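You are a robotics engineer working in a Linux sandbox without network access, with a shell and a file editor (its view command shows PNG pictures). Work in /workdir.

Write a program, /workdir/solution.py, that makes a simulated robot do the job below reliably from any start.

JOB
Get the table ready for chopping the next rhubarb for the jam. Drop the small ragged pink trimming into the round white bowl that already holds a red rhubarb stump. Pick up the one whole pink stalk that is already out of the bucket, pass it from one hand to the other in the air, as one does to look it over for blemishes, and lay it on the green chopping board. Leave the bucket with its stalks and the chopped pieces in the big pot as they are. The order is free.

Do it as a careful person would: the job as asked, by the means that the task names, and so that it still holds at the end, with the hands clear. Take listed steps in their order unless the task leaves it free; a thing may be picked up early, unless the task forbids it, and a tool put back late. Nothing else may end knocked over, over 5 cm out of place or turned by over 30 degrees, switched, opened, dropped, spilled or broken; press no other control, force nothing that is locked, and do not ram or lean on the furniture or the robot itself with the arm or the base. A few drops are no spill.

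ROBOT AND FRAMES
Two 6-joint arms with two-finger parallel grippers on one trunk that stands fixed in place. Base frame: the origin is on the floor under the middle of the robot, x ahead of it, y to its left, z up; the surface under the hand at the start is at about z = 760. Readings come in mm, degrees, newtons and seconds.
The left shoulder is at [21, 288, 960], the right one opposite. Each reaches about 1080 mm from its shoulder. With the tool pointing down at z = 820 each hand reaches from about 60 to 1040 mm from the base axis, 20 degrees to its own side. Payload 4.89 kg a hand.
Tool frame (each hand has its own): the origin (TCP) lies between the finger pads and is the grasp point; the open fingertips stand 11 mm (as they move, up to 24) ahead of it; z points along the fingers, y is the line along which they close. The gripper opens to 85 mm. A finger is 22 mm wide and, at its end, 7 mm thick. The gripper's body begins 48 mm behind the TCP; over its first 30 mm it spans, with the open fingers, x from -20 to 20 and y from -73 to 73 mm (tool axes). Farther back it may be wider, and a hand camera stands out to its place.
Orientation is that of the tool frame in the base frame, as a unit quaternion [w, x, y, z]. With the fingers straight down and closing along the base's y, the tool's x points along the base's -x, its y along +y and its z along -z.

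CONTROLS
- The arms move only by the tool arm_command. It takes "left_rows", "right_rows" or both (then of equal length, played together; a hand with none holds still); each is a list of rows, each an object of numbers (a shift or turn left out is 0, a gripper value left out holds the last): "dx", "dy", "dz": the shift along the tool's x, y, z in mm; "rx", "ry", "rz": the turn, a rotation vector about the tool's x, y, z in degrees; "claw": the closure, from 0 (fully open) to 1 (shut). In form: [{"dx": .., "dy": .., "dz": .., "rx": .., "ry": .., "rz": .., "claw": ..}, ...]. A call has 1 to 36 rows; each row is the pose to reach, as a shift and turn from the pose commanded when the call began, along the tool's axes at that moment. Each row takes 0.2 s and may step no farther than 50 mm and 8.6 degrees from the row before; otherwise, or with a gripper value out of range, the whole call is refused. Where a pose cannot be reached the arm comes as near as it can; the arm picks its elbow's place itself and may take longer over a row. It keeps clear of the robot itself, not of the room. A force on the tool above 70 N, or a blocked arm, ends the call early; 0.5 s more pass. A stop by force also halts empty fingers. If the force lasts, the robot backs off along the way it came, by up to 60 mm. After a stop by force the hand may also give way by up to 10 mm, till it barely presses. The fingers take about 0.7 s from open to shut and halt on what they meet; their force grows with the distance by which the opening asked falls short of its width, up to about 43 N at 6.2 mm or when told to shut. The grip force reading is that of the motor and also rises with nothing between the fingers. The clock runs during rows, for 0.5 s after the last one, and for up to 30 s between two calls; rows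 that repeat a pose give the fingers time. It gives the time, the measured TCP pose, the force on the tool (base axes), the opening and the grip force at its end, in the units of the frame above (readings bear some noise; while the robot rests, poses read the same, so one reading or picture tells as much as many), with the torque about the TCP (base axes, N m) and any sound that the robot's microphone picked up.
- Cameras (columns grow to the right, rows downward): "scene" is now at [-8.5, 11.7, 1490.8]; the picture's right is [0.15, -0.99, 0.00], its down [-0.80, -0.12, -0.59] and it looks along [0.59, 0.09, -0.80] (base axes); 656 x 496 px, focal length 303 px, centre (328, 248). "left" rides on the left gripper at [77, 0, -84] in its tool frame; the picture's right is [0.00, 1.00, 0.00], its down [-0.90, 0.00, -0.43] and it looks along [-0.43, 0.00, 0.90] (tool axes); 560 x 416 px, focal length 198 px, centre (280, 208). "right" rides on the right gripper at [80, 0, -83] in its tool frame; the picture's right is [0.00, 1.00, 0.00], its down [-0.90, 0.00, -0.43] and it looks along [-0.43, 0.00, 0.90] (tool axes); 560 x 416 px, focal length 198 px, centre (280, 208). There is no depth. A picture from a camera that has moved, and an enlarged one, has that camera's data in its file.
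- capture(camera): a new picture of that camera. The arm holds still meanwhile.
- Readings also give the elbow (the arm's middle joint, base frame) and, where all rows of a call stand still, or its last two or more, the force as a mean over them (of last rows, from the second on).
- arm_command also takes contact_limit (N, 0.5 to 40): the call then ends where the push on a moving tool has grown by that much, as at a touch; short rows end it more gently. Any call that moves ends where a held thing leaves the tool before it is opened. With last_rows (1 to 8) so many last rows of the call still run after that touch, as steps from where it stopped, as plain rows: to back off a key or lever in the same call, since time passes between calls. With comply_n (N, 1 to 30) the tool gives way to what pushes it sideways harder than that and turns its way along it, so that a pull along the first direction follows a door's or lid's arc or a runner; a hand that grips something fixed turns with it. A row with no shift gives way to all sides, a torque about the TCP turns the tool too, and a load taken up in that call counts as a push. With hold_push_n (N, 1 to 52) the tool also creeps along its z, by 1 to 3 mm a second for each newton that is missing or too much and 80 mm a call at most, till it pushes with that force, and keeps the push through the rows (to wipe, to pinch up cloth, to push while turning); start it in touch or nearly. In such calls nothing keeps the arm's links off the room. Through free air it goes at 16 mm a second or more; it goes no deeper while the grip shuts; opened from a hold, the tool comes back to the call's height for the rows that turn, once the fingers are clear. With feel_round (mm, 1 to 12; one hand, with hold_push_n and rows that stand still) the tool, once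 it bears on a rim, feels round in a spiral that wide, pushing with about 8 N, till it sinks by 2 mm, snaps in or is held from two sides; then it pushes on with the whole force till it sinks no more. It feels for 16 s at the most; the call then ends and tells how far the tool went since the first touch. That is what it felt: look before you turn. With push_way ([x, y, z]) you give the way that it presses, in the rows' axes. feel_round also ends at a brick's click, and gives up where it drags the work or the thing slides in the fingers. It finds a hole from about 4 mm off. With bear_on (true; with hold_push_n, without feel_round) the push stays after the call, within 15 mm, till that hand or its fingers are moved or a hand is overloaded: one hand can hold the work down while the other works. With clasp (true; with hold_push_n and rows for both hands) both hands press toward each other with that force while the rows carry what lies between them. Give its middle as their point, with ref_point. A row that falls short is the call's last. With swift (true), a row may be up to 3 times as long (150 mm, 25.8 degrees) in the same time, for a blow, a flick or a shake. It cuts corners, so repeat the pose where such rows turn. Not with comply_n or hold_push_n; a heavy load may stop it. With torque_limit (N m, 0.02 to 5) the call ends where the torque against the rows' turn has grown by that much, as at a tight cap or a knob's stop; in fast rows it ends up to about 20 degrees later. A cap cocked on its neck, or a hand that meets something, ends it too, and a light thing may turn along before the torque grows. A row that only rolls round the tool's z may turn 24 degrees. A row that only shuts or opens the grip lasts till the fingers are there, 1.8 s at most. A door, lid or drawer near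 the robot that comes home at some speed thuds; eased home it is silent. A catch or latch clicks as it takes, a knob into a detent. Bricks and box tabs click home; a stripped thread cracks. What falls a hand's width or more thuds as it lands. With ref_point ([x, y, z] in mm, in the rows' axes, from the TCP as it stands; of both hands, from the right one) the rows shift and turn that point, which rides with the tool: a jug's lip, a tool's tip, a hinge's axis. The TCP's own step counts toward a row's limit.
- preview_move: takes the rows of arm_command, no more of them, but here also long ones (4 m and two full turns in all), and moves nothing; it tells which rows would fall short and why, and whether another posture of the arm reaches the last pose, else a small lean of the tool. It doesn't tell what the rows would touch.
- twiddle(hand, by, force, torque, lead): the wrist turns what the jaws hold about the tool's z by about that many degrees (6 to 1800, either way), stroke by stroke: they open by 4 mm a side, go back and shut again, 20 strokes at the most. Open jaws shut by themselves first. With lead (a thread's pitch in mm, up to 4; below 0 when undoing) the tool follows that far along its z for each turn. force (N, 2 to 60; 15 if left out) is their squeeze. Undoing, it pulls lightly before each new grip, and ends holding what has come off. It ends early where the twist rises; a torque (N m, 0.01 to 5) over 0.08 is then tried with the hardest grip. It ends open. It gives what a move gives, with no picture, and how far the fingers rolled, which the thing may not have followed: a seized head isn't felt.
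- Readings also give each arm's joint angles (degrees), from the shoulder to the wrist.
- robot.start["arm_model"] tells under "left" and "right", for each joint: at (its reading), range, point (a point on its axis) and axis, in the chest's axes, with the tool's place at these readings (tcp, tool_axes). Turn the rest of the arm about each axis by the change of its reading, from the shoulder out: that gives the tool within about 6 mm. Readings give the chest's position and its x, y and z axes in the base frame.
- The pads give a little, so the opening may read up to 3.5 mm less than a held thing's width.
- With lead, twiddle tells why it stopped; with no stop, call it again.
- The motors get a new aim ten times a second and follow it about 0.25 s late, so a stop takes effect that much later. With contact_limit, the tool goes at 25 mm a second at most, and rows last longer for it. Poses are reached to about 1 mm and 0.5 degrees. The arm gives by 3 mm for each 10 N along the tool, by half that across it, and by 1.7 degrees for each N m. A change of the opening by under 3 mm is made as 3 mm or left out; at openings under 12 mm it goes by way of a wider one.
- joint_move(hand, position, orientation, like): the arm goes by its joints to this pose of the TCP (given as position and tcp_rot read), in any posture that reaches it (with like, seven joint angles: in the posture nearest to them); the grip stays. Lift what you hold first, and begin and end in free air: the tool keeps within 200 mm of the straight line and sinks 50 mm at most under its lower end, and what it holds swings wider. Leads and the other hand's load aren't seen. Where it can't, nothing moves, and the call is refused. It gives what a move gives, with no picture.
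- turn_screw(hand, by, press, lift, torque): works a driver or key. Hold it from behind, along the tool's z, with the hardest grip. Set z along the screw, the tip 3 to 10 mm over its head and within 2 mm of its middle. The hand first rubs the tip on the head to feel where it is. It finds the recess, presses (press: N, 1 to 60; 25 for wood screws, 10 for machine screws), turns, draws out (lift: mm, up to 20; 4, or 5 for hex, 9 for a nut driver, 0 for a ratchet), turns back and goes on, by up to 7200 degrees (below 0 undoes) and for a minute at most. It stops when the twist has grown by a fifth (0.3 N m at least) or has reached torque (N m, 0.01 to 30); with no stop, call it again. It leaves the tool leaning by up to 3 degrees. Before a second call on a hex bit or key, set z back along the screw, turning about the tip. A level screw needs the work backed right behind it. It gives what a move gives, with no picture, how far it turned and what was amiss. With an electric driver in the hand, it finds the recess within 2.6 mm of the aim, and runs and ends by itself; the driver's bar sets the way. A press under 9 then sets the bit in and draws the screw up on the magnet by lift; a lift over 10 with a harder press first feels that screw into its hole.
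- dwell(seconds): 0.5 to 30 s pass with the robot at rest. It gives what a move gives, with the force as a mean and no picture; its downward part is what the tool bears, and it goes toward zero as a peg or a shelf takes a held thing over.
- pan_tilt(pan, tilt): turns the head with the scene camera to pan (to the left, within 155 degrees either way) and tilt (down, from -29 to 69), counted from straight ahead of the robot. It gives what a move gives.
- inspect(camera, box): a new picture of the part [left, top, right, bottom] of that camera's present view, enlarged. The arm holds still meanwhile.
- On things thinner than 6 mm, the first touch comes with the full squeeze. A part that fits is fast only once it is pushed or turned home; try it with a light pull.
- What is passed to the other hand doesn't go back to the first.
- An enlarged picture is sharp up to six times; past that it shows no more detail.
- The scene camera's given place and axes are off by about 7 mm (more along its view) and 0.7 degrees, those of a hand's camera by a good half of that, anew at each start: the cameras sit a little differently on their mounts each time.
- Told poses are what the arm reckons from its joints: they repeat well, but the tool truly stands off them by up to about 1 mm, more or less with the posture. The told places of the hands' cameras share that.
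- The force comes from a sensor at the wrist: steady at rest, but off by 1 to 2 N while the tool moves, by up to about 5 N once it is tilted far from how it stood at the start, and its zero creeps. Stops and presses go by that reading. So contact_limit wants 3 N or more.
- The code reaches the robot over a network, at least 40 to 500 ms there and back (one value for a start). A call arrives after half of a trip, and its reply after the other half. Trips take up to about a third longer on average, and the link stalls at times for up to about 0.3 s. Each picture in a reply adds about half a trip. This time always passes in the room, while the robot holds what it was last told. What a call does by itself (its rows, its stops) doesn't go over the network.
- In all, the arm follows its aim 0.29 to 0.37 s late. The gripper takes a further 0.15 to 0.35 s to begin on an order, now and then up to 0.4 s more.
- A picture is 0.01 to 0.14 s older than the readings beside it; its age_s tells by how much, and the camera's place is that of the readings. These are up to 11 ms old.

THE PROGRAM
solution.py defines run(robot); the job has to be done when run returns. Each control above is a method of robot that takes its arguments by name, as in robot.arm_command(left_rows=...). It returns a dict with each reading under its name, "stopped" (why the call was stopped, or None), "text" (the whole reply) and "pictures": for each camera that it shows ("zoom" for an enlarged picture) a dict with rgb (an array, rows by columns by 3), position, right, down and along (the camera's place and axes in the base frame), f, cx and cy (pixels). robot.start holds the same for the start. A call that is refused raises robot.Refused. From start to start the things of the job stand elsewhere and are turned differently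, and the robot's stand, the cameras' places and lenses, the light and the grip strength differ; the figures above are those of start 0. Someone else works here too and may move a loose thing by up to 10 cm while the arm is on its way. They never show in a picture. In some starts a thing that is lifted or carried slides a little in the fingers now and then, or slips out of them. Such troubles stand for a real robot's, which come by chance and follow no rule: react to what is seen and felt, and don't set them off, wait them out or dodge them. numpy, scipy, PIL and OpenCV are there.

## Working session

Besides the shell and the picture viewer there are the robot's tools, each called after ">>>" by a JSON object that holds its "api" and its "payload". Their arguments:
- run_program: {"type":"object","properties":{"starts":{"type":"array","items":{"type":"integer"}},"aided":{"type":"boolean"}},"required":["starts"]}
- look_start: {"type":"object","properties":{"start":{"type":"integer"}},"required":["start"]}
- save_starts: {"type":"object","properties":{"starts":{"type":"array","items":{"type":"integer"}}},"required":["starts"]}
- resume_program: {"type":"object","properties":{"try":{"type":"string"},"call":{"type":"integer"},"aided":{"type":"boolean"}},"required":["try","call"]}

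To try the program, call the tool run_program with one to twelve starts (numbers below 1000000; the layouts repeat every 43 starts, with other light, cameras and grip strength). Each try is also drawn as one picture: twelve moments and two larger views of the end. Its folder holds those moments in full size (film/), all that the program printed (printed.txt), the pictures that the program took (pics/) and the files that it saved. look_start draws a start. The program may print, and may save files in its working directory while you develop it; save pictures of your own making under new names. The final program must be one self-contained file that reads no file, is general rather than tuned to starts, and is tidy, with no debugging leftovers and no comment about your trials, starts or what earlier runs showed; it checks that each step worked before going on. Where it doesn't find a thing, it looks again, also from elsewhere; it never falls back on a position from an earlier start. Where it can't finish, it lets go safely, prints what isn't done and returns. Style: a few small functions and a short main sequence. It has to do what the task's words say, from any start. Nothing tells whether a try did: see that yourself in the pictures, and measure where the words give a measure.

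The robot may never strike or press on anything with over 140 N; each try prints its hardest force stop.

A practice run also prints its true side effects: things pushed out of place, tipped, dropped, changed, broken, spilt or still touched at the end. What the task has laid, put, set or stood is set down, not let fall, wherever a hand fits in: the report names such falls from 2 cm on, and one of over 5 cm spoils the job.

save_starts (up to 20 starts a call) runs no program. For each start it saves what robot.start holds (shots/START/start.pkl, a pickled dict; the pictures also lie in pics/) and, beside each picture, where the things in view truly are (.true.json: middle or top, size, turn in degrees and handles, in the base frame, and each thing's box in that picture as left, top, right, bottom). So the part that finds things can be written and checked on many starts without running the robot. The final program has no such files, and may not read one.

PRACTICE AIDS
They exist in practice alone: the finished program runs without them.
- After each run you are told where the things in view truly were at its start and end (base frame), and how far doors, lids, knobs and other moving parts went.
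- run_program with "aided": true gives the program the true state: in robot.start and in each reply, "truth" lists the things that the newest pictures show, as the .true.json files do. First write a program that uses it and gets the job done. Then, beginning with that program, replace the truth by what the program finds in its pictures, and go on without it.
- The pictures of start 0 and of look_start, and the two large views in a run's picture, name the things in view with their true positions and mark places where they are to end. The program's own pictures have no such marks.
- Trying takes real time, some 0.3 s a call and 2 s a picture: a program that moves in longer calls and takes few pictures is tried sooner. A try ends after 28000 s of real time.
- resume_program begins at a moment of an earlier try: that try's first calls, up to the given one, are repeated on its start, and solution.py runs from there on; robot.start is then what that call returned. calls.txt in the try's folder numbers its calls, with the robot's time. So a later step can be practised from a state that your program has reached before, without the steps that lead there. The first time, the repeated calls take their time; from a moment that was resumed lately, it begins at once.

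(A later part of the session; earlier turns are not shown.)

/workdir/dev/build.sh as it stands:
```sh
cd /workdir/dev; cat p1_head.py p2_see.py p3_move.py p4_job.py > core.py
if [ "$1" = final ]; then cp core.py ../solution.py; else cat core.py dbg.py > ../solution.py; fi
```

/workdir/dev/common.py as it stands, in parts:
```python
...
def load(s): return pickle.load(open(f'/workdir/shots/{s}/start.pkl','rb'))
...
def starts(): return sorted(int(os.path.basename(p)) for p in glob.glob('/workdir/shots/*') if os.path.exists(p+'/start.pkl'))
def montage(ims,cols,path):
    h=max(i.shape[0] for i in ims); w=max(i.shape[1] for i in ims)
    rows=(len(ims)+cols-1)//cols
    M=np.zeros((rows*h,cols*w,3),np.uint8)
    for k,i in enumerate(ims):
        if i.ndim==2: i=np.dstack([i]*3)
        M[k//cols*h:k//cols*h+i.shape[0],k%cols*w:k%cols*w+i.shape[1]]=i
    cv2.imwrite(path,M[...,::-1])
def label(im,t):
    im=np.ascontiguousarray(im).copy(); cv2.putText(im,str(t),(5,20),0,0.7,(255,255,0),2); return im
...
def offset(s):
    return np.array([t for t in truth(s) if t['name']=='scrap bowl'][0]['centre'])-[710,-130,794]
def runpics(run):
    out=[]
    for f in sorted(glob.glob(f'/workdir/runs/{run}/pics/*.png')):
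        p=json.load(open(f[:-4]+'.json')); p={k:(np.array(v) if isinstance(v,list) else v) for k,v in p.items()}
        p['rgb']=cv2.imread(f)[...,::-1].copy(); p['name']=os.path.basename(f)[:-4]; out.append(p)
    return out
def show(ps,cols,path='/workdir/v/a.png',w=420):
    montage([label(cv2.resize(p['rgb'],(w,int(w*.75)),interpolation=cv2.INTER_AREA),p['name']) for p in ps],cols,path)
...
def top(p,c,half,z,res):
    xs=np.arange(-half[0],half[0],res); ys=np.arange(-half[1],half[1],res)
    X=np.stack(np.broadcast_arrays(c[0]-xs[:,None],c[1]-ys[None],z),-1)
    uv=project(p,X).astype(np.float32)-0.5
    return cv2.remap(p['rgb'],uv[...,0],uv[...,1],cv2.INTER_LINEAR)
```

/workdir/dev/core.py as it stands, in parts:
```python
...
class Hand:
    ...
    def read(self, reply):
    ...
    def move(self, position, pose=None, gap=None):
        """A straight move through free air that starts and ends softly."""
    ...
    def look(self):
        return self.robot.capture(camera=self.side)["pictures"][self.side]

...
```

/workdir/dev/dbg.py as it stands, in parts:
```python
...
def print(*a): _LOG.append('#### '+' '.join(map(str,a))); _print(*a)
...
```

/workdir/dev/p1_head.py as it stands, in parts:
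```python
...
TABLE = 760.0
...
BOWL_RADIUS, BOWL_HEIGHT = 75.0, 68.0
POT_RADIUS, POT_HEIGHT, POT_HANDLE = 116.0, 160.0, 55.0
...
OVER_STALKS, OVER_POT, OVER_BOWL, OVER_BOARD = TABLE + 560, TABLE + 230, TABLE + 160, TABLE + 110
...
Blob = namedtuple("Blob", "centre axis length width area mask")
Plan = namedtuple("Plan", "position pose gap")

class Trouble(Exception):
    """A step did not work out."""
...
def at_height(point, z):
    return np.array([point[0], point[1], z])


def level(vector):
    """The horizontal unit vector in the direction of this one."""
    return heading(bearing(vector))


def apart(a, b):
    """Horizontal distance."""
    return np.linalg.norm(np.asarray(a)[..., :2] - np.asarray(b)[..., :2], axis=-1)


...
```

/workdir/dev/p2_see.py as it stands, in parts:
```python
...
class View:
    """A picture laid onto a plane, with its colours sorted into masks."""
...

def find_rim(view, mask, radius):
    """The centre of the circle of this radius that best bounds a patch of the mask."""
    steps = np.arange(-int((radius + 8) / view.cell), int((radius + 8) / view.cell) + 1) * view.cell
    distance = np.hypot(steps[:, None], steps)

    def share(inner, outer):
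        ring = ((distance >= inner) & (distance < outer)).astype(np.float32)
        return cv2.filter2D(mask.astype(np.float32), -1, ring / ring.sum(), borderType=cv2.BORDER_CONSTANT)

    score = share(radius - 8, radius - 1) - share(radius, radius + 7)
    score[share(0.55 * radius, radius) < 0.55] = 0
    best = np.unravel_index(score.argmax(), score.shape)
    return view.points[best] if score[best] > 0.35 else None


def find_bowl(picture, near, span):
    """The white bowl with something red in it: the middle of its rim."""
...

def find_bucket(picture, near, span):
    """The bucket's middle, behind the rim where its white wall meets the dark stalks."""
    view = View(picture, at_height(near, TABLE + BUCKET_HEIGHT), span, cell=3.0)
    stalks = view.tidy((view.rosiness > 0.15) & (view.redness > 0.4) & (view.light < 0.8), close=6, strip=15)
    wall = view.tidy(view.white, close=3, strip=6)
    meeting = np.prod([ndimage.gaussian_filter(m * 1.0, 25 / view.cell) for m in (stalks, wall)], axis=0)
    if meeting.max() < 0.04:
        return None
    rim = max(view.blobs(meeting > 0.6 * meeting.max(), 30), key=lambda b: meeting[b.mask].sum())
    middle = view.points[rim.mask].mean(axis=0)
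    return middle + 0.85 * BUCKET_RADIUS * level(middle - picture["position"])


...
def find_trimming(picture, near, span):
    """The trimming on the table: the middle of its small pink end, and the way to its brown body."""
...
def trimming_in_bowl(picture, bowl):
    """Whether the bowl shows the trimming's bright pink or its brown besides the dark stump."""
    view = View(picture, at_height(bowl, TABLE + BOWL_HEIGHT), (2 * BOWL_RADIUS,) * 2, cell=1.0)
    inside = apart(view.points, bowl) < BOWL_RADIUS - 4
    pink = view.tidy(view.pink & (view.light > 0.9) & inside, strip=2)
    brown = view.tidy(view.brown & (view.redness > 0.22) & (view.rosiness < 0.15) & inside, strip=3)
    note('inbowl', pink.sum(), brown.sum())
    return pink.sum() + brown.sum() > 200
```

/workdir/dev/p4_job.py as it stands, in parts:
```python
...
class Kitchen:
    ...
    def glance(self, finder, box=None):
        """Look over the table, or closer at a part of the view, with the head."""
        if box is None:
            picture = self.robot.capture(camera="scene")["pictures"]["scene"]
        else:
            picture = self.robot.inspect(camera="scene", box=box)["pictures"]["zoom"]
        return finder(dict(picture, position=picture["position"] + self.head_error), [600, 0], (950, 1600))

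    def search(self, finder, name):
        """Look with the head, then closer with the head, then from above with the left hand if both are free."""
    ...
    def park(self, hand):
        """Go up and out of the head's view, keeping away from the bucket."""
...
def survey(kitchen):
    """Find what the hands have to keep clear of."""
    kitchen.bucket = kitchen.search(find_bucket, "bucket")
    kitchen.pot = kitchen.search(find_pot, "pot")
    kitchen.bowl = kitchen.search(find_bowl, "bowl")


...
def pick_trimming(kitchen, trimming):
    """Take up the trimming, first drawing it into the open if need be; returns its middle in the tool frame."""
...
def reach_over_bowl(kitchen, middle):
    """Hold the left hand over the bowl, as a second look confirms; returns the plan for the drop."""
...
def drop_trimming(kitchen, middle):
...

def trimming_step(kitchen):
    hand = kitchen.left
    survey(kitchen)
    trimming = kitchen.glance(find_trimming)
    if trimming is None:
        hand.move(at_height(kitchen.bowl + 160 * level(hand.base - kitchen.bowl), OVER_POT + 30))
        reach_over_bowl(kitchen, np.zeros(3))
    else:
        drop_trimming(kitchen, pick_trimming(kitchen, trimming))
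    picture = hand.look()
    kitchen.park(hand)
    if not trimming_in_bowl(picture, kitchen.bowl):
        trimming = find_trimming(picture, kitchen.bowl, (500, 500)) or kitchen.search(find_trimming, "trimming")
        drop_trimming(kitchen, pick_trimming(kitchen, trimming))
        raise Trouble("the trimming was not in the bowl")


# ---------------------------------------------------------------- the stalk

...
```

```bash
cd /workdir/dev; python - <<'E'
s=open('p4_job.py').read()
a=s.index('def trimming_step'); b=s.index('# ---------------------------------------------------------------- the stalk')
s=s[:a]+'''def look_into_bowl(kitchen):
    """A picture from over the bowl; the left hand is parked afterwards."""
    hand = kitchen.left
    if apart(hand.position, kitchen.bowl) > BOWL_RADIUS:
        hand.move(at_height(kitchen.bowl + 160 * level(hand.base - kitchen.bowl), OVER_POT + 30))
        reach_over_bowl(kitchen, np.zeros(3))
    picture = hand.look()
    kitchen.park(hand)
    return picture


def trimming_step(kitchen):
    survey(kitchen)
    trimming = kitchen.glance(find_trimming)
    if trimming is None:
        picture = look_into_bowl(kitchen)
        if trimming_in_bowl(picture, kitchen.bowl):
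            return
        trimming = find_trimming(picture, kitchen.bowl, (500, 500)) or kitchen.search(find_trimming, "trimming")
    drop_trimming(kitchen, pick_trimming(kitchen, trimming))
    if not trimming_in_bowl(look_into_bowl(kitchen), kitchen.bowl):
        raise Trouble("the trimming is not in the bowl")


'''+s[b:]
open('p4_job.py','w').write(s)
E
cat > t.py <<'E'
from common import *
exec(open('p1_head.py').read()+open('p2_see.py').read())
np.set_printoptions(precision=0,suppress=True,linewidth=200)
def note(*a): global N; N=a[1:]
def rim(view,mask,radius):
    steps = np.arange(-int((radius + 8) / view.cell), int((radius + 8) / view.cell) + 1) * view.cell
    distance = np.hypot(steps[:, None], steps)
    def share(inner, outer):
        ring = ((distance >= inner) & (distance < outer)).astype(np.float32)
        return cv2.filter2D(mask.astype(np.float32), -1, ring / ring.sum(), borderType=cv2.BORDER_CONSTANT)
    score = share(radius - 8, radius - 1) - share(radius, radius + 7); inn=share(0.55 * radius, radius)
    best = np.unravel_index(score.argmax(), score.shape)
    return view.points[best],score[best],inn[best]
ims=[]
for run in ['007_start0']+['008_start%d'%s for s in (4,8,23,25,26,13)]:
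    s=int(run.split('start')[1]); B=offset(s)+[710,-130,828]
    for p in runpics(run):
        if 'left' not in p['name'] or apart(p['position'],B)>260 or p['name'][:3]=='000': continue
        v=View(p,B,(450,450)); w=v.white&(v.light>0.7); c,sc,inn=rim(v,w,75)
        trimming_in_bowl(p,c)
        print(run,p['name'],(c-B)[:2],'%.2f %.2f'%(sc,inn),find_bowl(p,B,(450,450)) is not None,N)
        if apart(p['position'],B)<120 and len(ims)<24: ims.append(label(np.hstack([top(p,B,(110,110),828,1),cv2.resize(w[::-1,::-1][57:167,57:167].astype(np.uint8)*255,(220,220))[...,None].repeat(3,2)]),run[9:]+' '+p['name']))
montage(ims,4,'/workdir/v/a.png')
E
python t.py
```

```text
007_start0 020_left [-5. 15.] 0.17 0.24 False (np.int64(0), np.int64(0))
007_start0 022_left [-87. -49.] 0.16 0.13 False (np.int64(0), np.int64(0))
007_start0 040_left [-5.  5.] 0.32 0.31 False (np.int64(0), np.int64(0))
007_start0 042_left [-7.  9.] 0.21 0.16 False (np.int64(0), np.int64(0))
007_start0 052_left [ 1. -1.] 0.59 0.67 True (np.int64(1348), np.int64(941))
007_start0 058_left [ 1. -1.] 0.64 0.81 True (np.int64(416), np.int64(323))
008_start4 019_left [-7. -3.] 0.54 0.62 True (np.int64(0), np.int64(0))
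008_start4 021_left [-7. -1.] 0.37 0.35 False (np.int64(0), np.int64(0))
008_start4 037_left [-7. -3.] 0.57 0.70 True (np.int64(0), np.int64(0))
008_start4 039_left [-7. -1.] 0.37 0.35 False (np.int64(0), np.int64(0))
008_start4 061_left [-7.  3.] 0.81 0.91 True (np.int64(52), np.int64(0))
008_start4 063_left [-9.  5.] 0.57 0.77 True (np.int64(100), np.int64(0))
008_start4 081_left [-7.  3.] 0.81 0.91 True (np.int64(38), np.int64(0))
008_start4 083_left [-9.  5.] 0.58 0.78 True (np.int64(91), np.int64(0))
008_start4 102_left [ 13. -11.] 0.47 0.80 True (np.int64(0), np.int64(0))
008_start4 105_left [   7. -153.] 0.23 0.85 False (np.int64(0), np.int64(0))
008_start4 122_left [ 9. -9.] 0.48 0.82 True (np.int64(0), np.int64(0))
008_start4 128_left [-9. -3.] 0.60 0.94 True (np.int64(0), np.int64(0))
008_start8 020_left [-1. -1.] 0.31 0.26 False (np.int64(0), np.int64(0))
008_start8 022_left [-1. -1.] 0.30 0.26 False (np.int64(0), np.int64(0))
008_start8 032_left [ 3. -1.] 0.59 0.54 False (np.int64(0), np.int64(2462))
008_start8 041_left [ 3. -1.] 0.58 0.54 False (np.int64(0), np.int64(2418))
008_start8 050_left [ 3. -1.] 0.59 0.54 False (np.int64(0), np.int64(2453))
008_start8 059_left [ 3. -1.] 0.59 0.54 False (np.int64(0), np.int64(2446))
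008_start8 068_left [ 3. -1.] 0.59 0.55 False (np.int64(0), np.int64(2462))
008_start8 076_left [ 1. -1.] 0.58 0.53 False (np.int64(0), np.int64(2408))
008_start8 096_left [ 1. -1.] 0.92 0.94 True (np.int64(0), np.int64(0))
008_start8 107_left [ 1. -1.] 0.92 0.94 True (np.int64(0), np.int64(0))
008_start8 118_left [ 1. -1.] 0.92 0.94 True (np.int64(0), np.int64(0))
008_start8 129_left [ 1. -1.] 0.92 0.94 True (np.int64(0), np.int64(0))
008_start8 140_left [ 1. -1.] 0.91 0.93 True (np.int64(0), np.int64(0))
008_start23 018_left [ 1. -1.] 0.35 0.38 False (np.int64(0), np.int64(0))
008_start23 020_left [ 5. -3.] 0.21 0.25 False (np.int64(0), np.int64(0))
008_start23 030_left [1. 3.] 0.55 0.71 True (np.int64(236), np.int64(2087))
008_start23 036_left [3. 3.] 0.59 0.87 True (np.int64(572), np.int64(399))
008_start25 020_left [-3. -1.] 0.33 0.27 False (np.int64(0), np.int64(0))
008_start25 022_left [-3. -1.] 0.26 0.18 False (np.int64(0), np.int64(0))
008_start25 032_left [-1. -1.] 0.82 0.79 True (np.int64(860), np.int64(2297))
008_start25 038_left [-1. -1.] 0.86 0.88 True (np.int64(577), np.int64(734))
008_start26 020_left [-5.  1.] 0.45 0.63 True (np.int64(0), np.int64(528))
008_start26 022_left [-43.  -3.] 0.24 0.39 False (np.int64(0), np.int64(164))
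008_start26 032_left [ 69. -15.] 0.58 0.52 False (np.int64(0), np.int64(332))
008_start26 051_left [41. 15.] 0.17 0.14 False (np.int64(0), np.int64(0))
008_start26 053_left [-195.  107.] 0.00 0.00 False (np.int64(48), np.int64(640))
008_start26 063_left [ 69. -15.] 0.73 0.66 True (np.int64(0), np.int64(2625))
008_start26 069_left [ 69. -15.] 0.86 0.84 True (np.int64(418), np.int64(685))
008_start13 019_left [-7.  5.] 0.65 0.76 True (np.int64(0), np.int64(0))
008_start13 021_left [-7.  1.] 0.33 0.37 False (np.int64(17), np.int64(0))
008_start13 031_left [-1.  3.] 0.81 0.80 True (np.int64(0), np.int64(1201))
008_start13 037_left [-1.  3.] 0.83 0.81 True (np.int64(383), np.int64(526))
```

View /workdir/v/a.png

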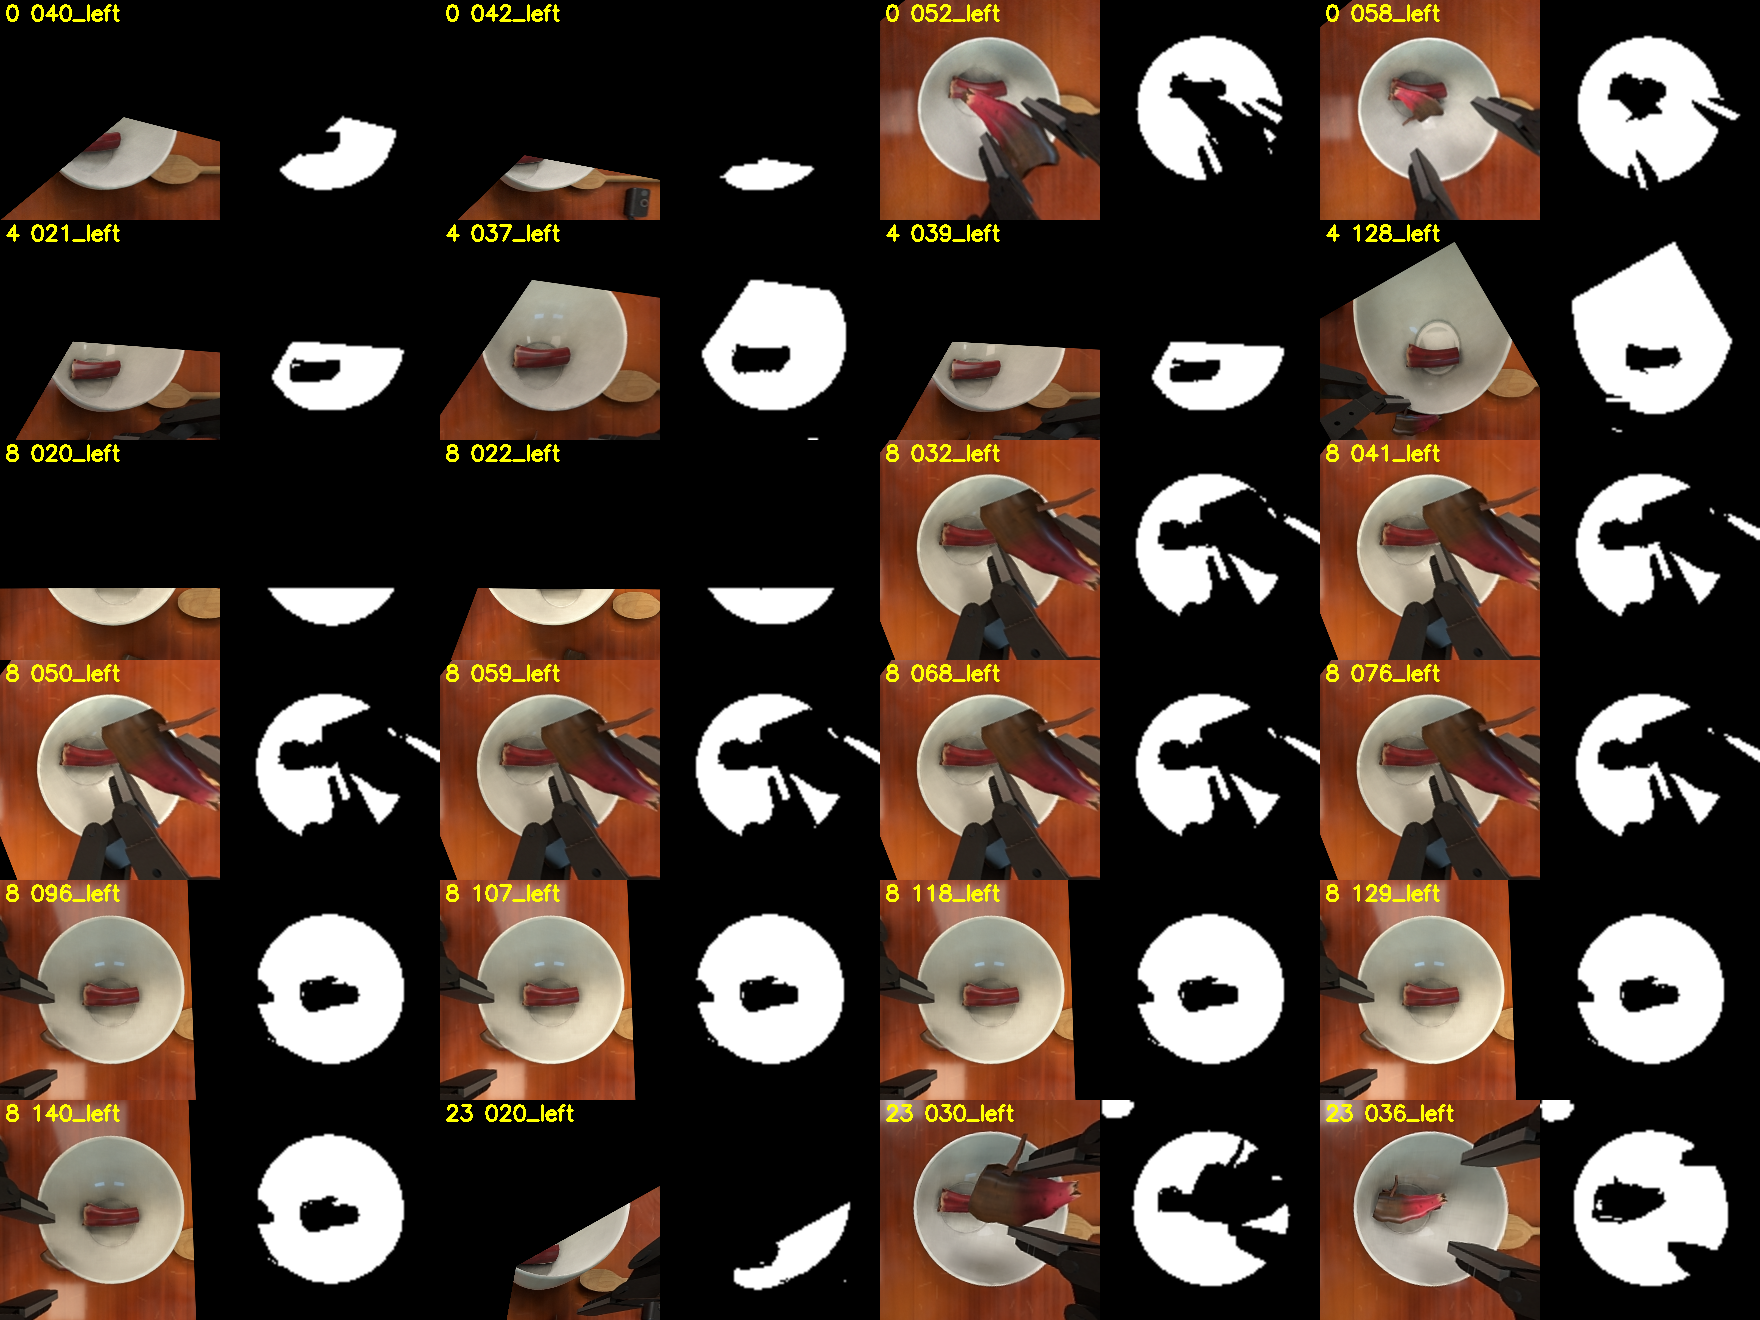

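```bash
cd /workdir/dev; cat > t.py <<'E'
from common import *
exec(open('p1_head.py').read()+open('p2_see.py').read())
np.set_printoptions(precision=0,suppress=True,linewidth=200)
def rim(view,mask,radius):
    steps = np.arange(-int((radius + 8) / view.cell), int((radius + 8) / view.cell) + 1) * view.cell
    distance = np.hypot(steps[:, None], steps)
    def share(inner, outer):
        ring = ((distance >= inner) & (distance < outer)).astype(np.float32)
        return cv2.filter2D(mask.astype(np.float32), -1, ring / ring.sum(), borderType=cv2.BORDER_CONSTANT)
    score = share(radius - 8, radius - 1) - share(radius, radius + 7); inn=share(0.55 * radius, radius)
    return np.minimum(score,inn)
P=[(s,load(s)['pictures']['scene']) for s in starts()]+[(int(r.split('start')[1]),runpics(r)[5]) for r in ['007_start0']+['008_start%d'%s for s in (4,8,23,25,26,13)]]
for s,p in P:
    o=offset(s); out='%2d'%s
    for B,R,cell in ((o+[710,-130,828],75,2),(o+[663,174,920],116,3)):
        v=View(p,at_height([600,0],B[2]),(950,1600),cell=cell); w=v.white&(v.light>0.7) if R==75 else v.grey
        sc=rim(v,w,R); near=apart(v.points,B)<R*.7
        k=np.unravel_index((sc*~near).argmax(),sc.shape)
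        out+='  true %.2f other %.2f at %s'%(sc[near].max(),sc[k],(v.points[k]-o)[:2])
    print(out)
E
python t.py
```

```text
 0  true 0.52 other 0.44 at [645. 560.]  true 0.42 other 0.22 at [248. 544.]
 1  true 0.58 other 0.49 at [663. 572.]  true 0.49 other 0.25 at [575. 453.]
 2  true 0.57 other 0.40 at [651. 552.]  true 0.46 other 0.22 at [ 364. -438.]
 3  true 0.51 other 0.42 at [645. 554.]  true 0.48 other 0.27 at [ 405. -470.]
 4  true 0.70 other 0.37 at [ 415. -464.]  true 0.72 other 0.25 at [ 393. -464.]
 6  true 0.66 other 0.48 at [ 661. -386.]  true 0.44 other 0.23 at [551. 422.]
 7  true 0.53 other 0.43 at [647. 534.]  true 0.51 other 0.21 at [444. 466.]
 8  true 0.66 other 0.45 at [643. 554.]  true 0.60 other 0.26 at [ 862. -571.]
 9  true 0.68 other 0.38 at [633. 562.]  true 0.69 other 0.27 at [424. 735.]
10  true 0.67 other 0.46 at [651. 562.]  true 0.56 other 0.22 at [ 236. -642.]
11  true 0.61 other 0.44 at [651. 548.]  true 0.38 other 0.26 at [ 714. -589.]
12  true 0.47 other 0.48 at [653. 566.]  true 0.42 other 0.23 at [ 672. -689.]
13  true 0.68 other 0.44 at [ 411. -452.]  true 0.76 other 0.20 at [ 399. -392.]
14  true 0.69 other 0.47 at [621. 558.]  true 0.75 other 0.23 at [545. 441.]
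15  true 0.64 other 0.45 at [645. 534.]  true 0.55 other 0.27 at [909. 125.]
16  true 0.69 other 0.41 at [639. 576.]  true 0.50 other 0.23 at [862. 310.]
17  true 0.48 other 0.47 at [653. 566.]  true 0.41 other 0.28 at [ 615. -150.]
18  true 0.56 other 0.46 at [ 875. -364.]  true 0.72 other 0.22 at [532. 421.]
19  true 0.62 other 0.46 at [649. 580.]  true 0.56 other 0.27 at [ 377. -443.]
20  true 0.48 other 0.45 at [657. 556.]  true 0.35 other 0.21 at [ 483. -355.]
21  true 0.46 other 0.39 at [703. 446.]  true 0.42 other 0.23 at [ 859. -528.]
22  true 0.60 other 0.42 at [ 835. -520.]  true 0.47 other 0.24 at [ 909. -589.]
23  true 0.63 other 0.42 at [635. 564.]  true 0.49 other 0.23 at [669. 592.]
24  true 0.70 other 0.45 at [829. 186.]  true 0.70 other 0.25 at [ 649. -392.]
25  true 0.73 other 0.45 at [625. 556.]  true 0.62 other 0.24 at [962. 308.]
26  true 0.57 other 0.51 at [647. 562.]  true 0.44 other 0.23 at [296. 561.]
27  true 0.42 other 0.35 at [871. 192.]  true 0.34 other 0.24 at [ 189. -609.]
28  true 0.72 other 0.37 at [621. 542.]  true 0.70 other 0.28 at [ 797. -592.]
29  true 0.57 other 0.43 at [645. 564.]  true 0.48 other 0.26 at [ 590. -326.]
30  true 0.53 other 0.41 at [653. 586.]  true 0.52 other 0.23 at [ 912. -596.]
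31  true 0.67 other 0.42 at [635. 534.]  true 0.83 other 0.22 at [280. 788.]
48  true 0.49 other 0.46 at [655. 548.]  true 0.37 other 0.22 at [186. 515.]
 0  true 0.57 other 0.42 at [837. 190.]  true 0.48 other 0.20 at [ 752. -689.]
 4  true 0.73 other 0.38 at [813. 192.]  true 0.75 other 0.25 at [912.  76.]
 8  true 0.63 other 0.40 at [645. 558.]  true 0.60 other 0.23 at [ 727. -586.]
23  true 0.57 other 0.35 at [837. 208.]  true 0.48 other 0.22 at [ 384. -461.]
25  true 0.73 other 0.34 at [823. 198.]  true 0.72 other 0.22 at [518. 407.]
26  true 0.59 other 0.35 at [ 431. -462.]  true 0.45 other 0.21 at [509. 522.]
13  true 0.67 other 0.39 at [ 413. -454.]  true 0.70 other 0.23 at [543. 688.]
```

```bash
cd /workdir/dev; cat > t.py <<'E'
from common import *
exec(open('p1_head.py').read()+open('p2_see.py').read())
ims=[]
for s in (27,20,48,12,21,17,11,4):
    p=load(s)['pictures']['scene']; o=offset(s)
    row=[]
    for B,h in ((o+[710,-130,828],120),(o+[663,174,920],180)):
        v=View(p,B,(2*h,2*h),cell=h/110)
        m=np.dstack([v.wood*160+v.pink*95,v.grey*120+(v.white&(v.light>.7))*135,v.grey*120+v.pink*200]).clip(0,255).astype(np.uint8)[::-1,::-1]
        row+=[top(p,B,(h,h),B[2],h/110)[:220,:220],m[:220,:220]]
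    ims.append(label(np.hstack(row),s))
montage(ims,2,'/workdir/v/a.png')
E
python t.py
```

```text
(no output)
```

View /workdir/v/a.png

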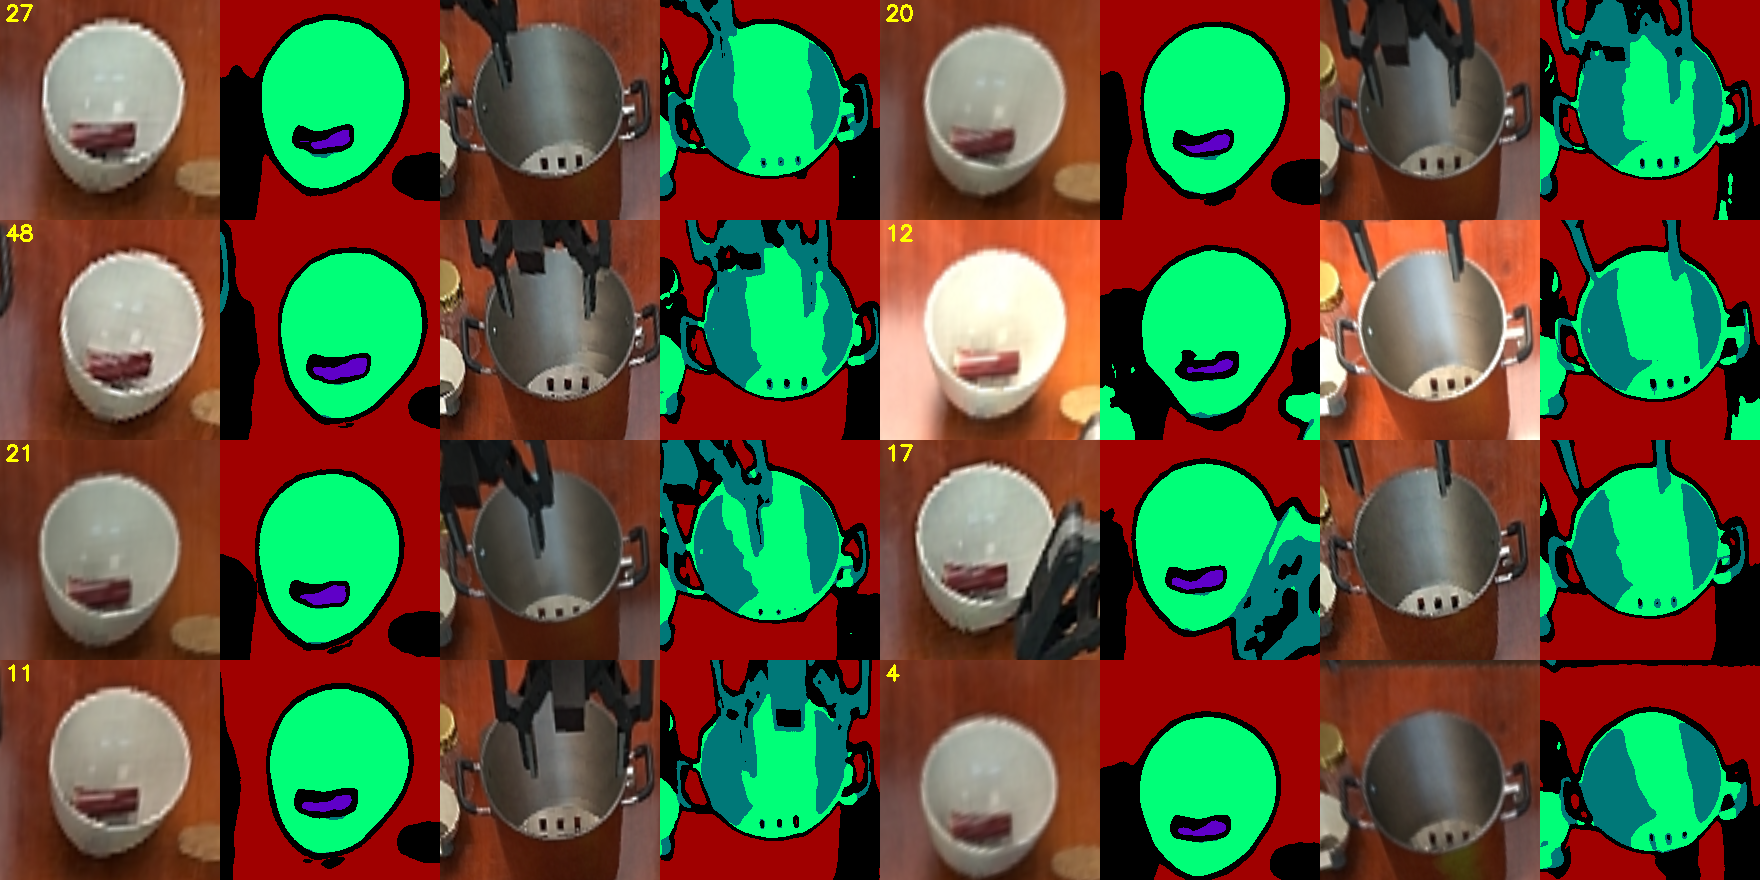

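```bash
cd /workdir/dev; python - <<'E'
s=open('p2_see.py').read()
a=s.index('def find_rim'); b=s.index('def find_bucket')
s=s[:a]+'''def find_rim(view, mask, radius, least, contents=None):
    """The centre of the circle of about this radius that best bounds a patch of the mask and holds the contents."""
    reach = int(1.2 * radius / view.cell)
    steps = np.arange(-reach, reach + 1) * view.cell
    distance = np.hypot(steps[:, None], steps)

    def share(of, inner, outer):
        ring = ((distance >= inner) & (distance < outer)).astype(np.float32)
        return cv2.filter2D(of.astype(np.float32), -1, ring / ring.sum(), borderType=cv2.BORDER_CONSTANT)

    score = np.max([share(mask, r - 8, r - 1) - share(mask, r, r + 7) for r in radius * np.array([1, 1.04, 1.08])], axis=0)
    score = np.minimum(score, 1.2 * share(mask, 0.55 * radius, radius))
    if contents is not None:
        score[share(contents, 0, 0.8 * radius) < 0.004] = 0
    best = np.unravel_index(score.argmax(), score.shape)
    return view.points[best] if score[best] > least else None


def find_bowl(picture, near, span):
    """The white bowl with something red in it: the middle of its rim."""
    view = View(picture, at_height(near, TABLE + BOWL_HEIGHT), span)
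    red = (view.rosiness > 0.25) & (view.redness > 0.33) & (view.light > 0.2)
    return find_rim(view, view.white & (view.light > 0.7), BOWL_RADIUS, 0.38, red)


def find_pot(picture, near, span):
    """The middle of the pot's rim."""
    view = View(picture, at_height(near, TABLE + POT_HEIGHT), span, cell=3.0)
    return find_rim(view, view.grey, POT_RADIUS, 0.4)


'''+s[b:]
s=s.replace("    note('inbowl', pink.sum(), brown.sum())\n    return pink.sum() + brown.sum() > 200","    note('inbowl', pink.sum(), brown.sum())\n    return pink.sum() + brown.sum() > 300")
open('p2_see.py','w').write(s)
E
cat > t.py <<'E'
from common import *
src=open('p1_head.py').read()+open('p2_see.py').read()
src=src.replace("    return view.points[best] if","    global SC; SC=score,view\n    return view.points[best] if")
exec(src)
np.set_printoptions(precision=0,suppress=True,linewidth=200)
P=[(s,load(s)['pictures']['scene']) for s in starts()]+[(int(r.split('start')[1]),runpics(r)[5]) for r in ['007_start0']+['008_start%d'%s for s in (4,8,23,25,26,13)]]
for s,p in P:
    o=offset(s); out='%2d'%s
    for B,R,f in ((o+[710,-130,828],75,find_bowl),(o+[663,174,920],116,find_pot)):
        c=f(p,[600,0],(950,1600)); sc,v=SC; near=apart(v.points,B)<R*.7
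        k=np.unravel_index((sc*~near).argmax(),sc.shape)
        out+='  %s true %.2f other %.2f at %s'%((c-B)[:2] if c is not None else None,sc[near].max(),sc[k],(v.points[k]-o)[:2])
    print(out)
for run in ['007_start0']+['008_start%d'%s for s in (4,8,23,25,26,13)]:
    s=int(run.split('start')[1]); B=offset(s)+[710,-130,828]; out=run
    for p in runpics(run):
        if 'left' not in p['name'] or apart(p['position'],B)>260 or p['name'][:3]=='000': continue
        c=find_bowl(p,B,(450,450)); out+=' | %s %.2f'%(None if c is None else (c-B)[:2],SC[0].max())
    print(out)
E
python t.py; bash build.sh
```

```text
 0  [-11.  -2.] true 0.69 other 0.29 at [ 827. -630.]  [-1. -8.] true 0.69 other 0.24 at [398. 589.]
 1  [15. -6.] true 0.73 other 0.13 at [ 469. -552.]  [20.  0.] true 0.73 other 0.25 at [575. 453.]
 2  [-3. -8.] true 0.68 other 0.19 at [ 485. -504.]  [ -5. -12.] true 0.73 other 0.25 at [ 622. -351.]
 3  [ 9. -6.] true 0.66 other 0.22 at [555. -22.]  [ 3. -8.] true 0.66 other 0.27 at [ 405. -470.]
 4  [-17.   2.] true 0.70 other 0.26 at [ 829. -618.]  [-21.  -8.] true 0.72 other 0.25 at [417. 481.]
 6  None true 0.00 other 0.12 at [ 487. -440.]  [-16.  -7.] true 0.44 other 0.23 at [551. 422.]
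 7  [  9. -20.] true 0.65 other 0.30 at [ 869. -658.]  [  3. -23.] true 0.82 other 0.25 at [ 366. -479.]
 8  [-11.   2.] true 0.69 other 0.21 at [ 471. -562.]  [-8. -1.] true 0.66 other 0.26 at [ 862. -571.]
 9  [-21.  20.] true 0.68 other 0.30 at [669. -96.]  [-23.   9.] true 0.69 other 0.28 at [145. 537.]
10  [7. 6.] true 0.68 other 0.31 at [ 853. -618.]  [11.  0.] true 0.71 other 0.23 at [950. 174.]
11  [11. -8.] true 0.66 other 0.14 at [ 473. -560.]  [ 9. -7.] true 0.60 other 0.26 at [ 714. -589.]
12  [ 5. -4.] true 0.68 other 0.20 at [ 459. -520.]  [ 6. -5.] true 0.75 other 0.24 at [ 675. -686.]
13  [-13.   2.] true 0.68 other 0.23 at [ 439. -512.]  [-12.  -2.] true 0.76 other 0.25 at [ 408. -386.]
14  [-17.   8.] true 0.69 other 0.26 at [ 821. -612.]  [-19.   3.] true 0.75 other 0.23 at [545. 441.]
15  [  1. -20.] true 0.65 other 0.18 at [ 489. -540.]  [  6. -19.] true 0.55 other 0.27 at [909. 125.]
16  [-5. 12.] true 0.69 other 0.15 at [669. -96.]  [-11.   7.] true 0.50 other 0.26 at [859. 307.]
17  [17.  4.] true 0.56 other 0.27 at [ 873. -620.]  [12.  6.] true 0.79 other 0.28 at [ 615. -150.]
18  [-17. -10.] true 0.56 other 0.20 at [ 663. -156.]  [-17. -14.] true 0.72 other 0.22 at [544. 418.]
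19  [-1.  8.] true 0.70 other 0.25 at [ 845. -622.]  [5. 7.] true 0.76 other 0.27 at [ 377. -443.]
20  [13. -4.] true 0.70 other 0.17 at [ 521. -636.]  [ 9. -4.] true 0.62 other 0.25 at [ 288. -583.]
21  [5. 2.] true 0.68 other 0.27 at [ 861. -636.]  [7. 6.] true 0.60 other 0.23 at [ 859. -528.]
22  [-1. -6.] true 0.70 other 0.16 at [ 803. -586.]  [-6. -7.] true 0.76 other 0.24 at [ 909. -589.]
23  [-13.   2.] true 0.68 other 0.21 at [ 477. -492.]  [-12.  -2.] true 0.80 other 0.26 at [ 714. -437.]
24  [-11.  -6.] true 0.70 other 0.15 at [ 489. -508.]  [-17. -11.] true 0.70 other 0.25 at [ 649. -392.]
25  [-1. 12.] true 0.73 other 0.32 at [ 855. -622.]  [-10.   8.] true 0.62 other 0.24 at [ 893. -346.]
26  [ 7. -2.] true 0.70 other 0.29 at [ 859. -636.]  [ 8. -3.] true 0.77 other 0.24 at [794. 735.]
27  [17. -2.] true 0.65 other 0.15 at [ 477. -538.]  [15.  3.] true 0.76 other 0.25 at [ 189. -603.]
28  [-9. -4.] true 0.72 other 0.19 at [ 447. -522.]  [-16.  -7.] true 0.70 other 0.28 at [ 797. -592.]
29  [ 3. -4.] true 0.72 other 0.16 at [ 499. -500.]  [ 5. -5.] true 0.78 other 0.26 at [ 590. -326.]
30  [17. 10.] true 0.69 other 0.15 at [ 947. -668.]  [12. 13.] true 0.73 other 0.24 at [561. 454.]
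31  [ -7. -12.] true 0.67 other 0.14 at [ 509. -550.]  [-14. -13.] true 0.83 other 0.27 at [ 142. -550.]
48  [  7. -24.] true 0.68 other 0.14 at [ 665. -478.]  [ 12. -16.] true 0.55 other 0.27 at [405. 599.]
 0  [-7. -4.] true 0.72 other 0.29 at [ 831. -632.]  [-1. -8.] true 0.82 other 0.22 at [395. 586.]
 4  [-21.   4.] true 0.73 other 0.21 at [ 827. -612.]  [-24.  -5.] true 0.75 other 0.25 at [912.  76.]
 8  [-11.   4.] true 0.66 other 0.28 at [ 845. -634.]  [-8.  2.] true 0.70 other 0.24 at [541. 440.]
23  [-11.   6.] true 0.69 other 0.17 at [ 837. -618.]  [-9.  4.] true 0.87 other 0.22 at [ 384. -461.]
25  [-3. 14.] true 0.73 other 0.24 at [ 859. -624.]  [-10.   8.] true 0.72 other 0.23 at [521. 404.]
26  [ 7. -2.] true 0.70 other 0.30 at [ 857. -634.]  [ 5. -3.] true 0.77 other 0.25 at [440. 738.]
13  [-11.   4.] true 0.67 other 0.19 at [ 831. -618.]  [-9.  1.] true 0.70 other 0.26 at [387. 589.]
007_start0 | None 0.17 | None 0.15 | None 0.32 | None 0.19 | [ 1. -1.] 0.59 | [ 1. -1.] 0.64
008_start4 | [-7. -3.] 0.54 | None 0.37 | [-7. -3.] 0.57 | None 0.37 | [-7.  3.] 0.81 | [-9.  5.] 0.57 | [-7.  3.] 0.81 | [-9.  5.] 0.58 | None 0.32 | None 0.03 | [ 3. -5.] 0.58 | [-9. -3.] 0.60
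008_start8 | None 0.12 | None 0.12 | [ 3. -1.] 0.59 | [ 3. -1.] 0.58 | [ 3. -1.] 0.59 | [ 3. -1.] 0.59 | [ 3. -1.] 0.59 | [ 1. -1.] 0.58 | [ 1. -1.] 0.92 | [ 1. -1.] 0.92 | [ 1. -1.] 0.92 | [ 1. -1.] 0.92 | [ 1. -1.] 0.91
008_start23 | None 0.37 | None 0.23 | [ 1. -1.] 0.77 | [ 1. -1.] 0.84
008_start25 | None 0.11 | None 0.12 | [-1. -1.] 0.82 | [-1. -1.] 0.86
008_start26 | [-7. -1.] 0.47 | None 0.02 | [ 69. -15.] 0.58 | None 0.02 | None 0.00 | [ 69. -15.] 0.73 | [ 69. -15.] 0.86
008_start13 | [-7.  5.] 0.65 | None 0.33 | [-1.  3.] 0.81 | [-1.  3.] 0.83
```

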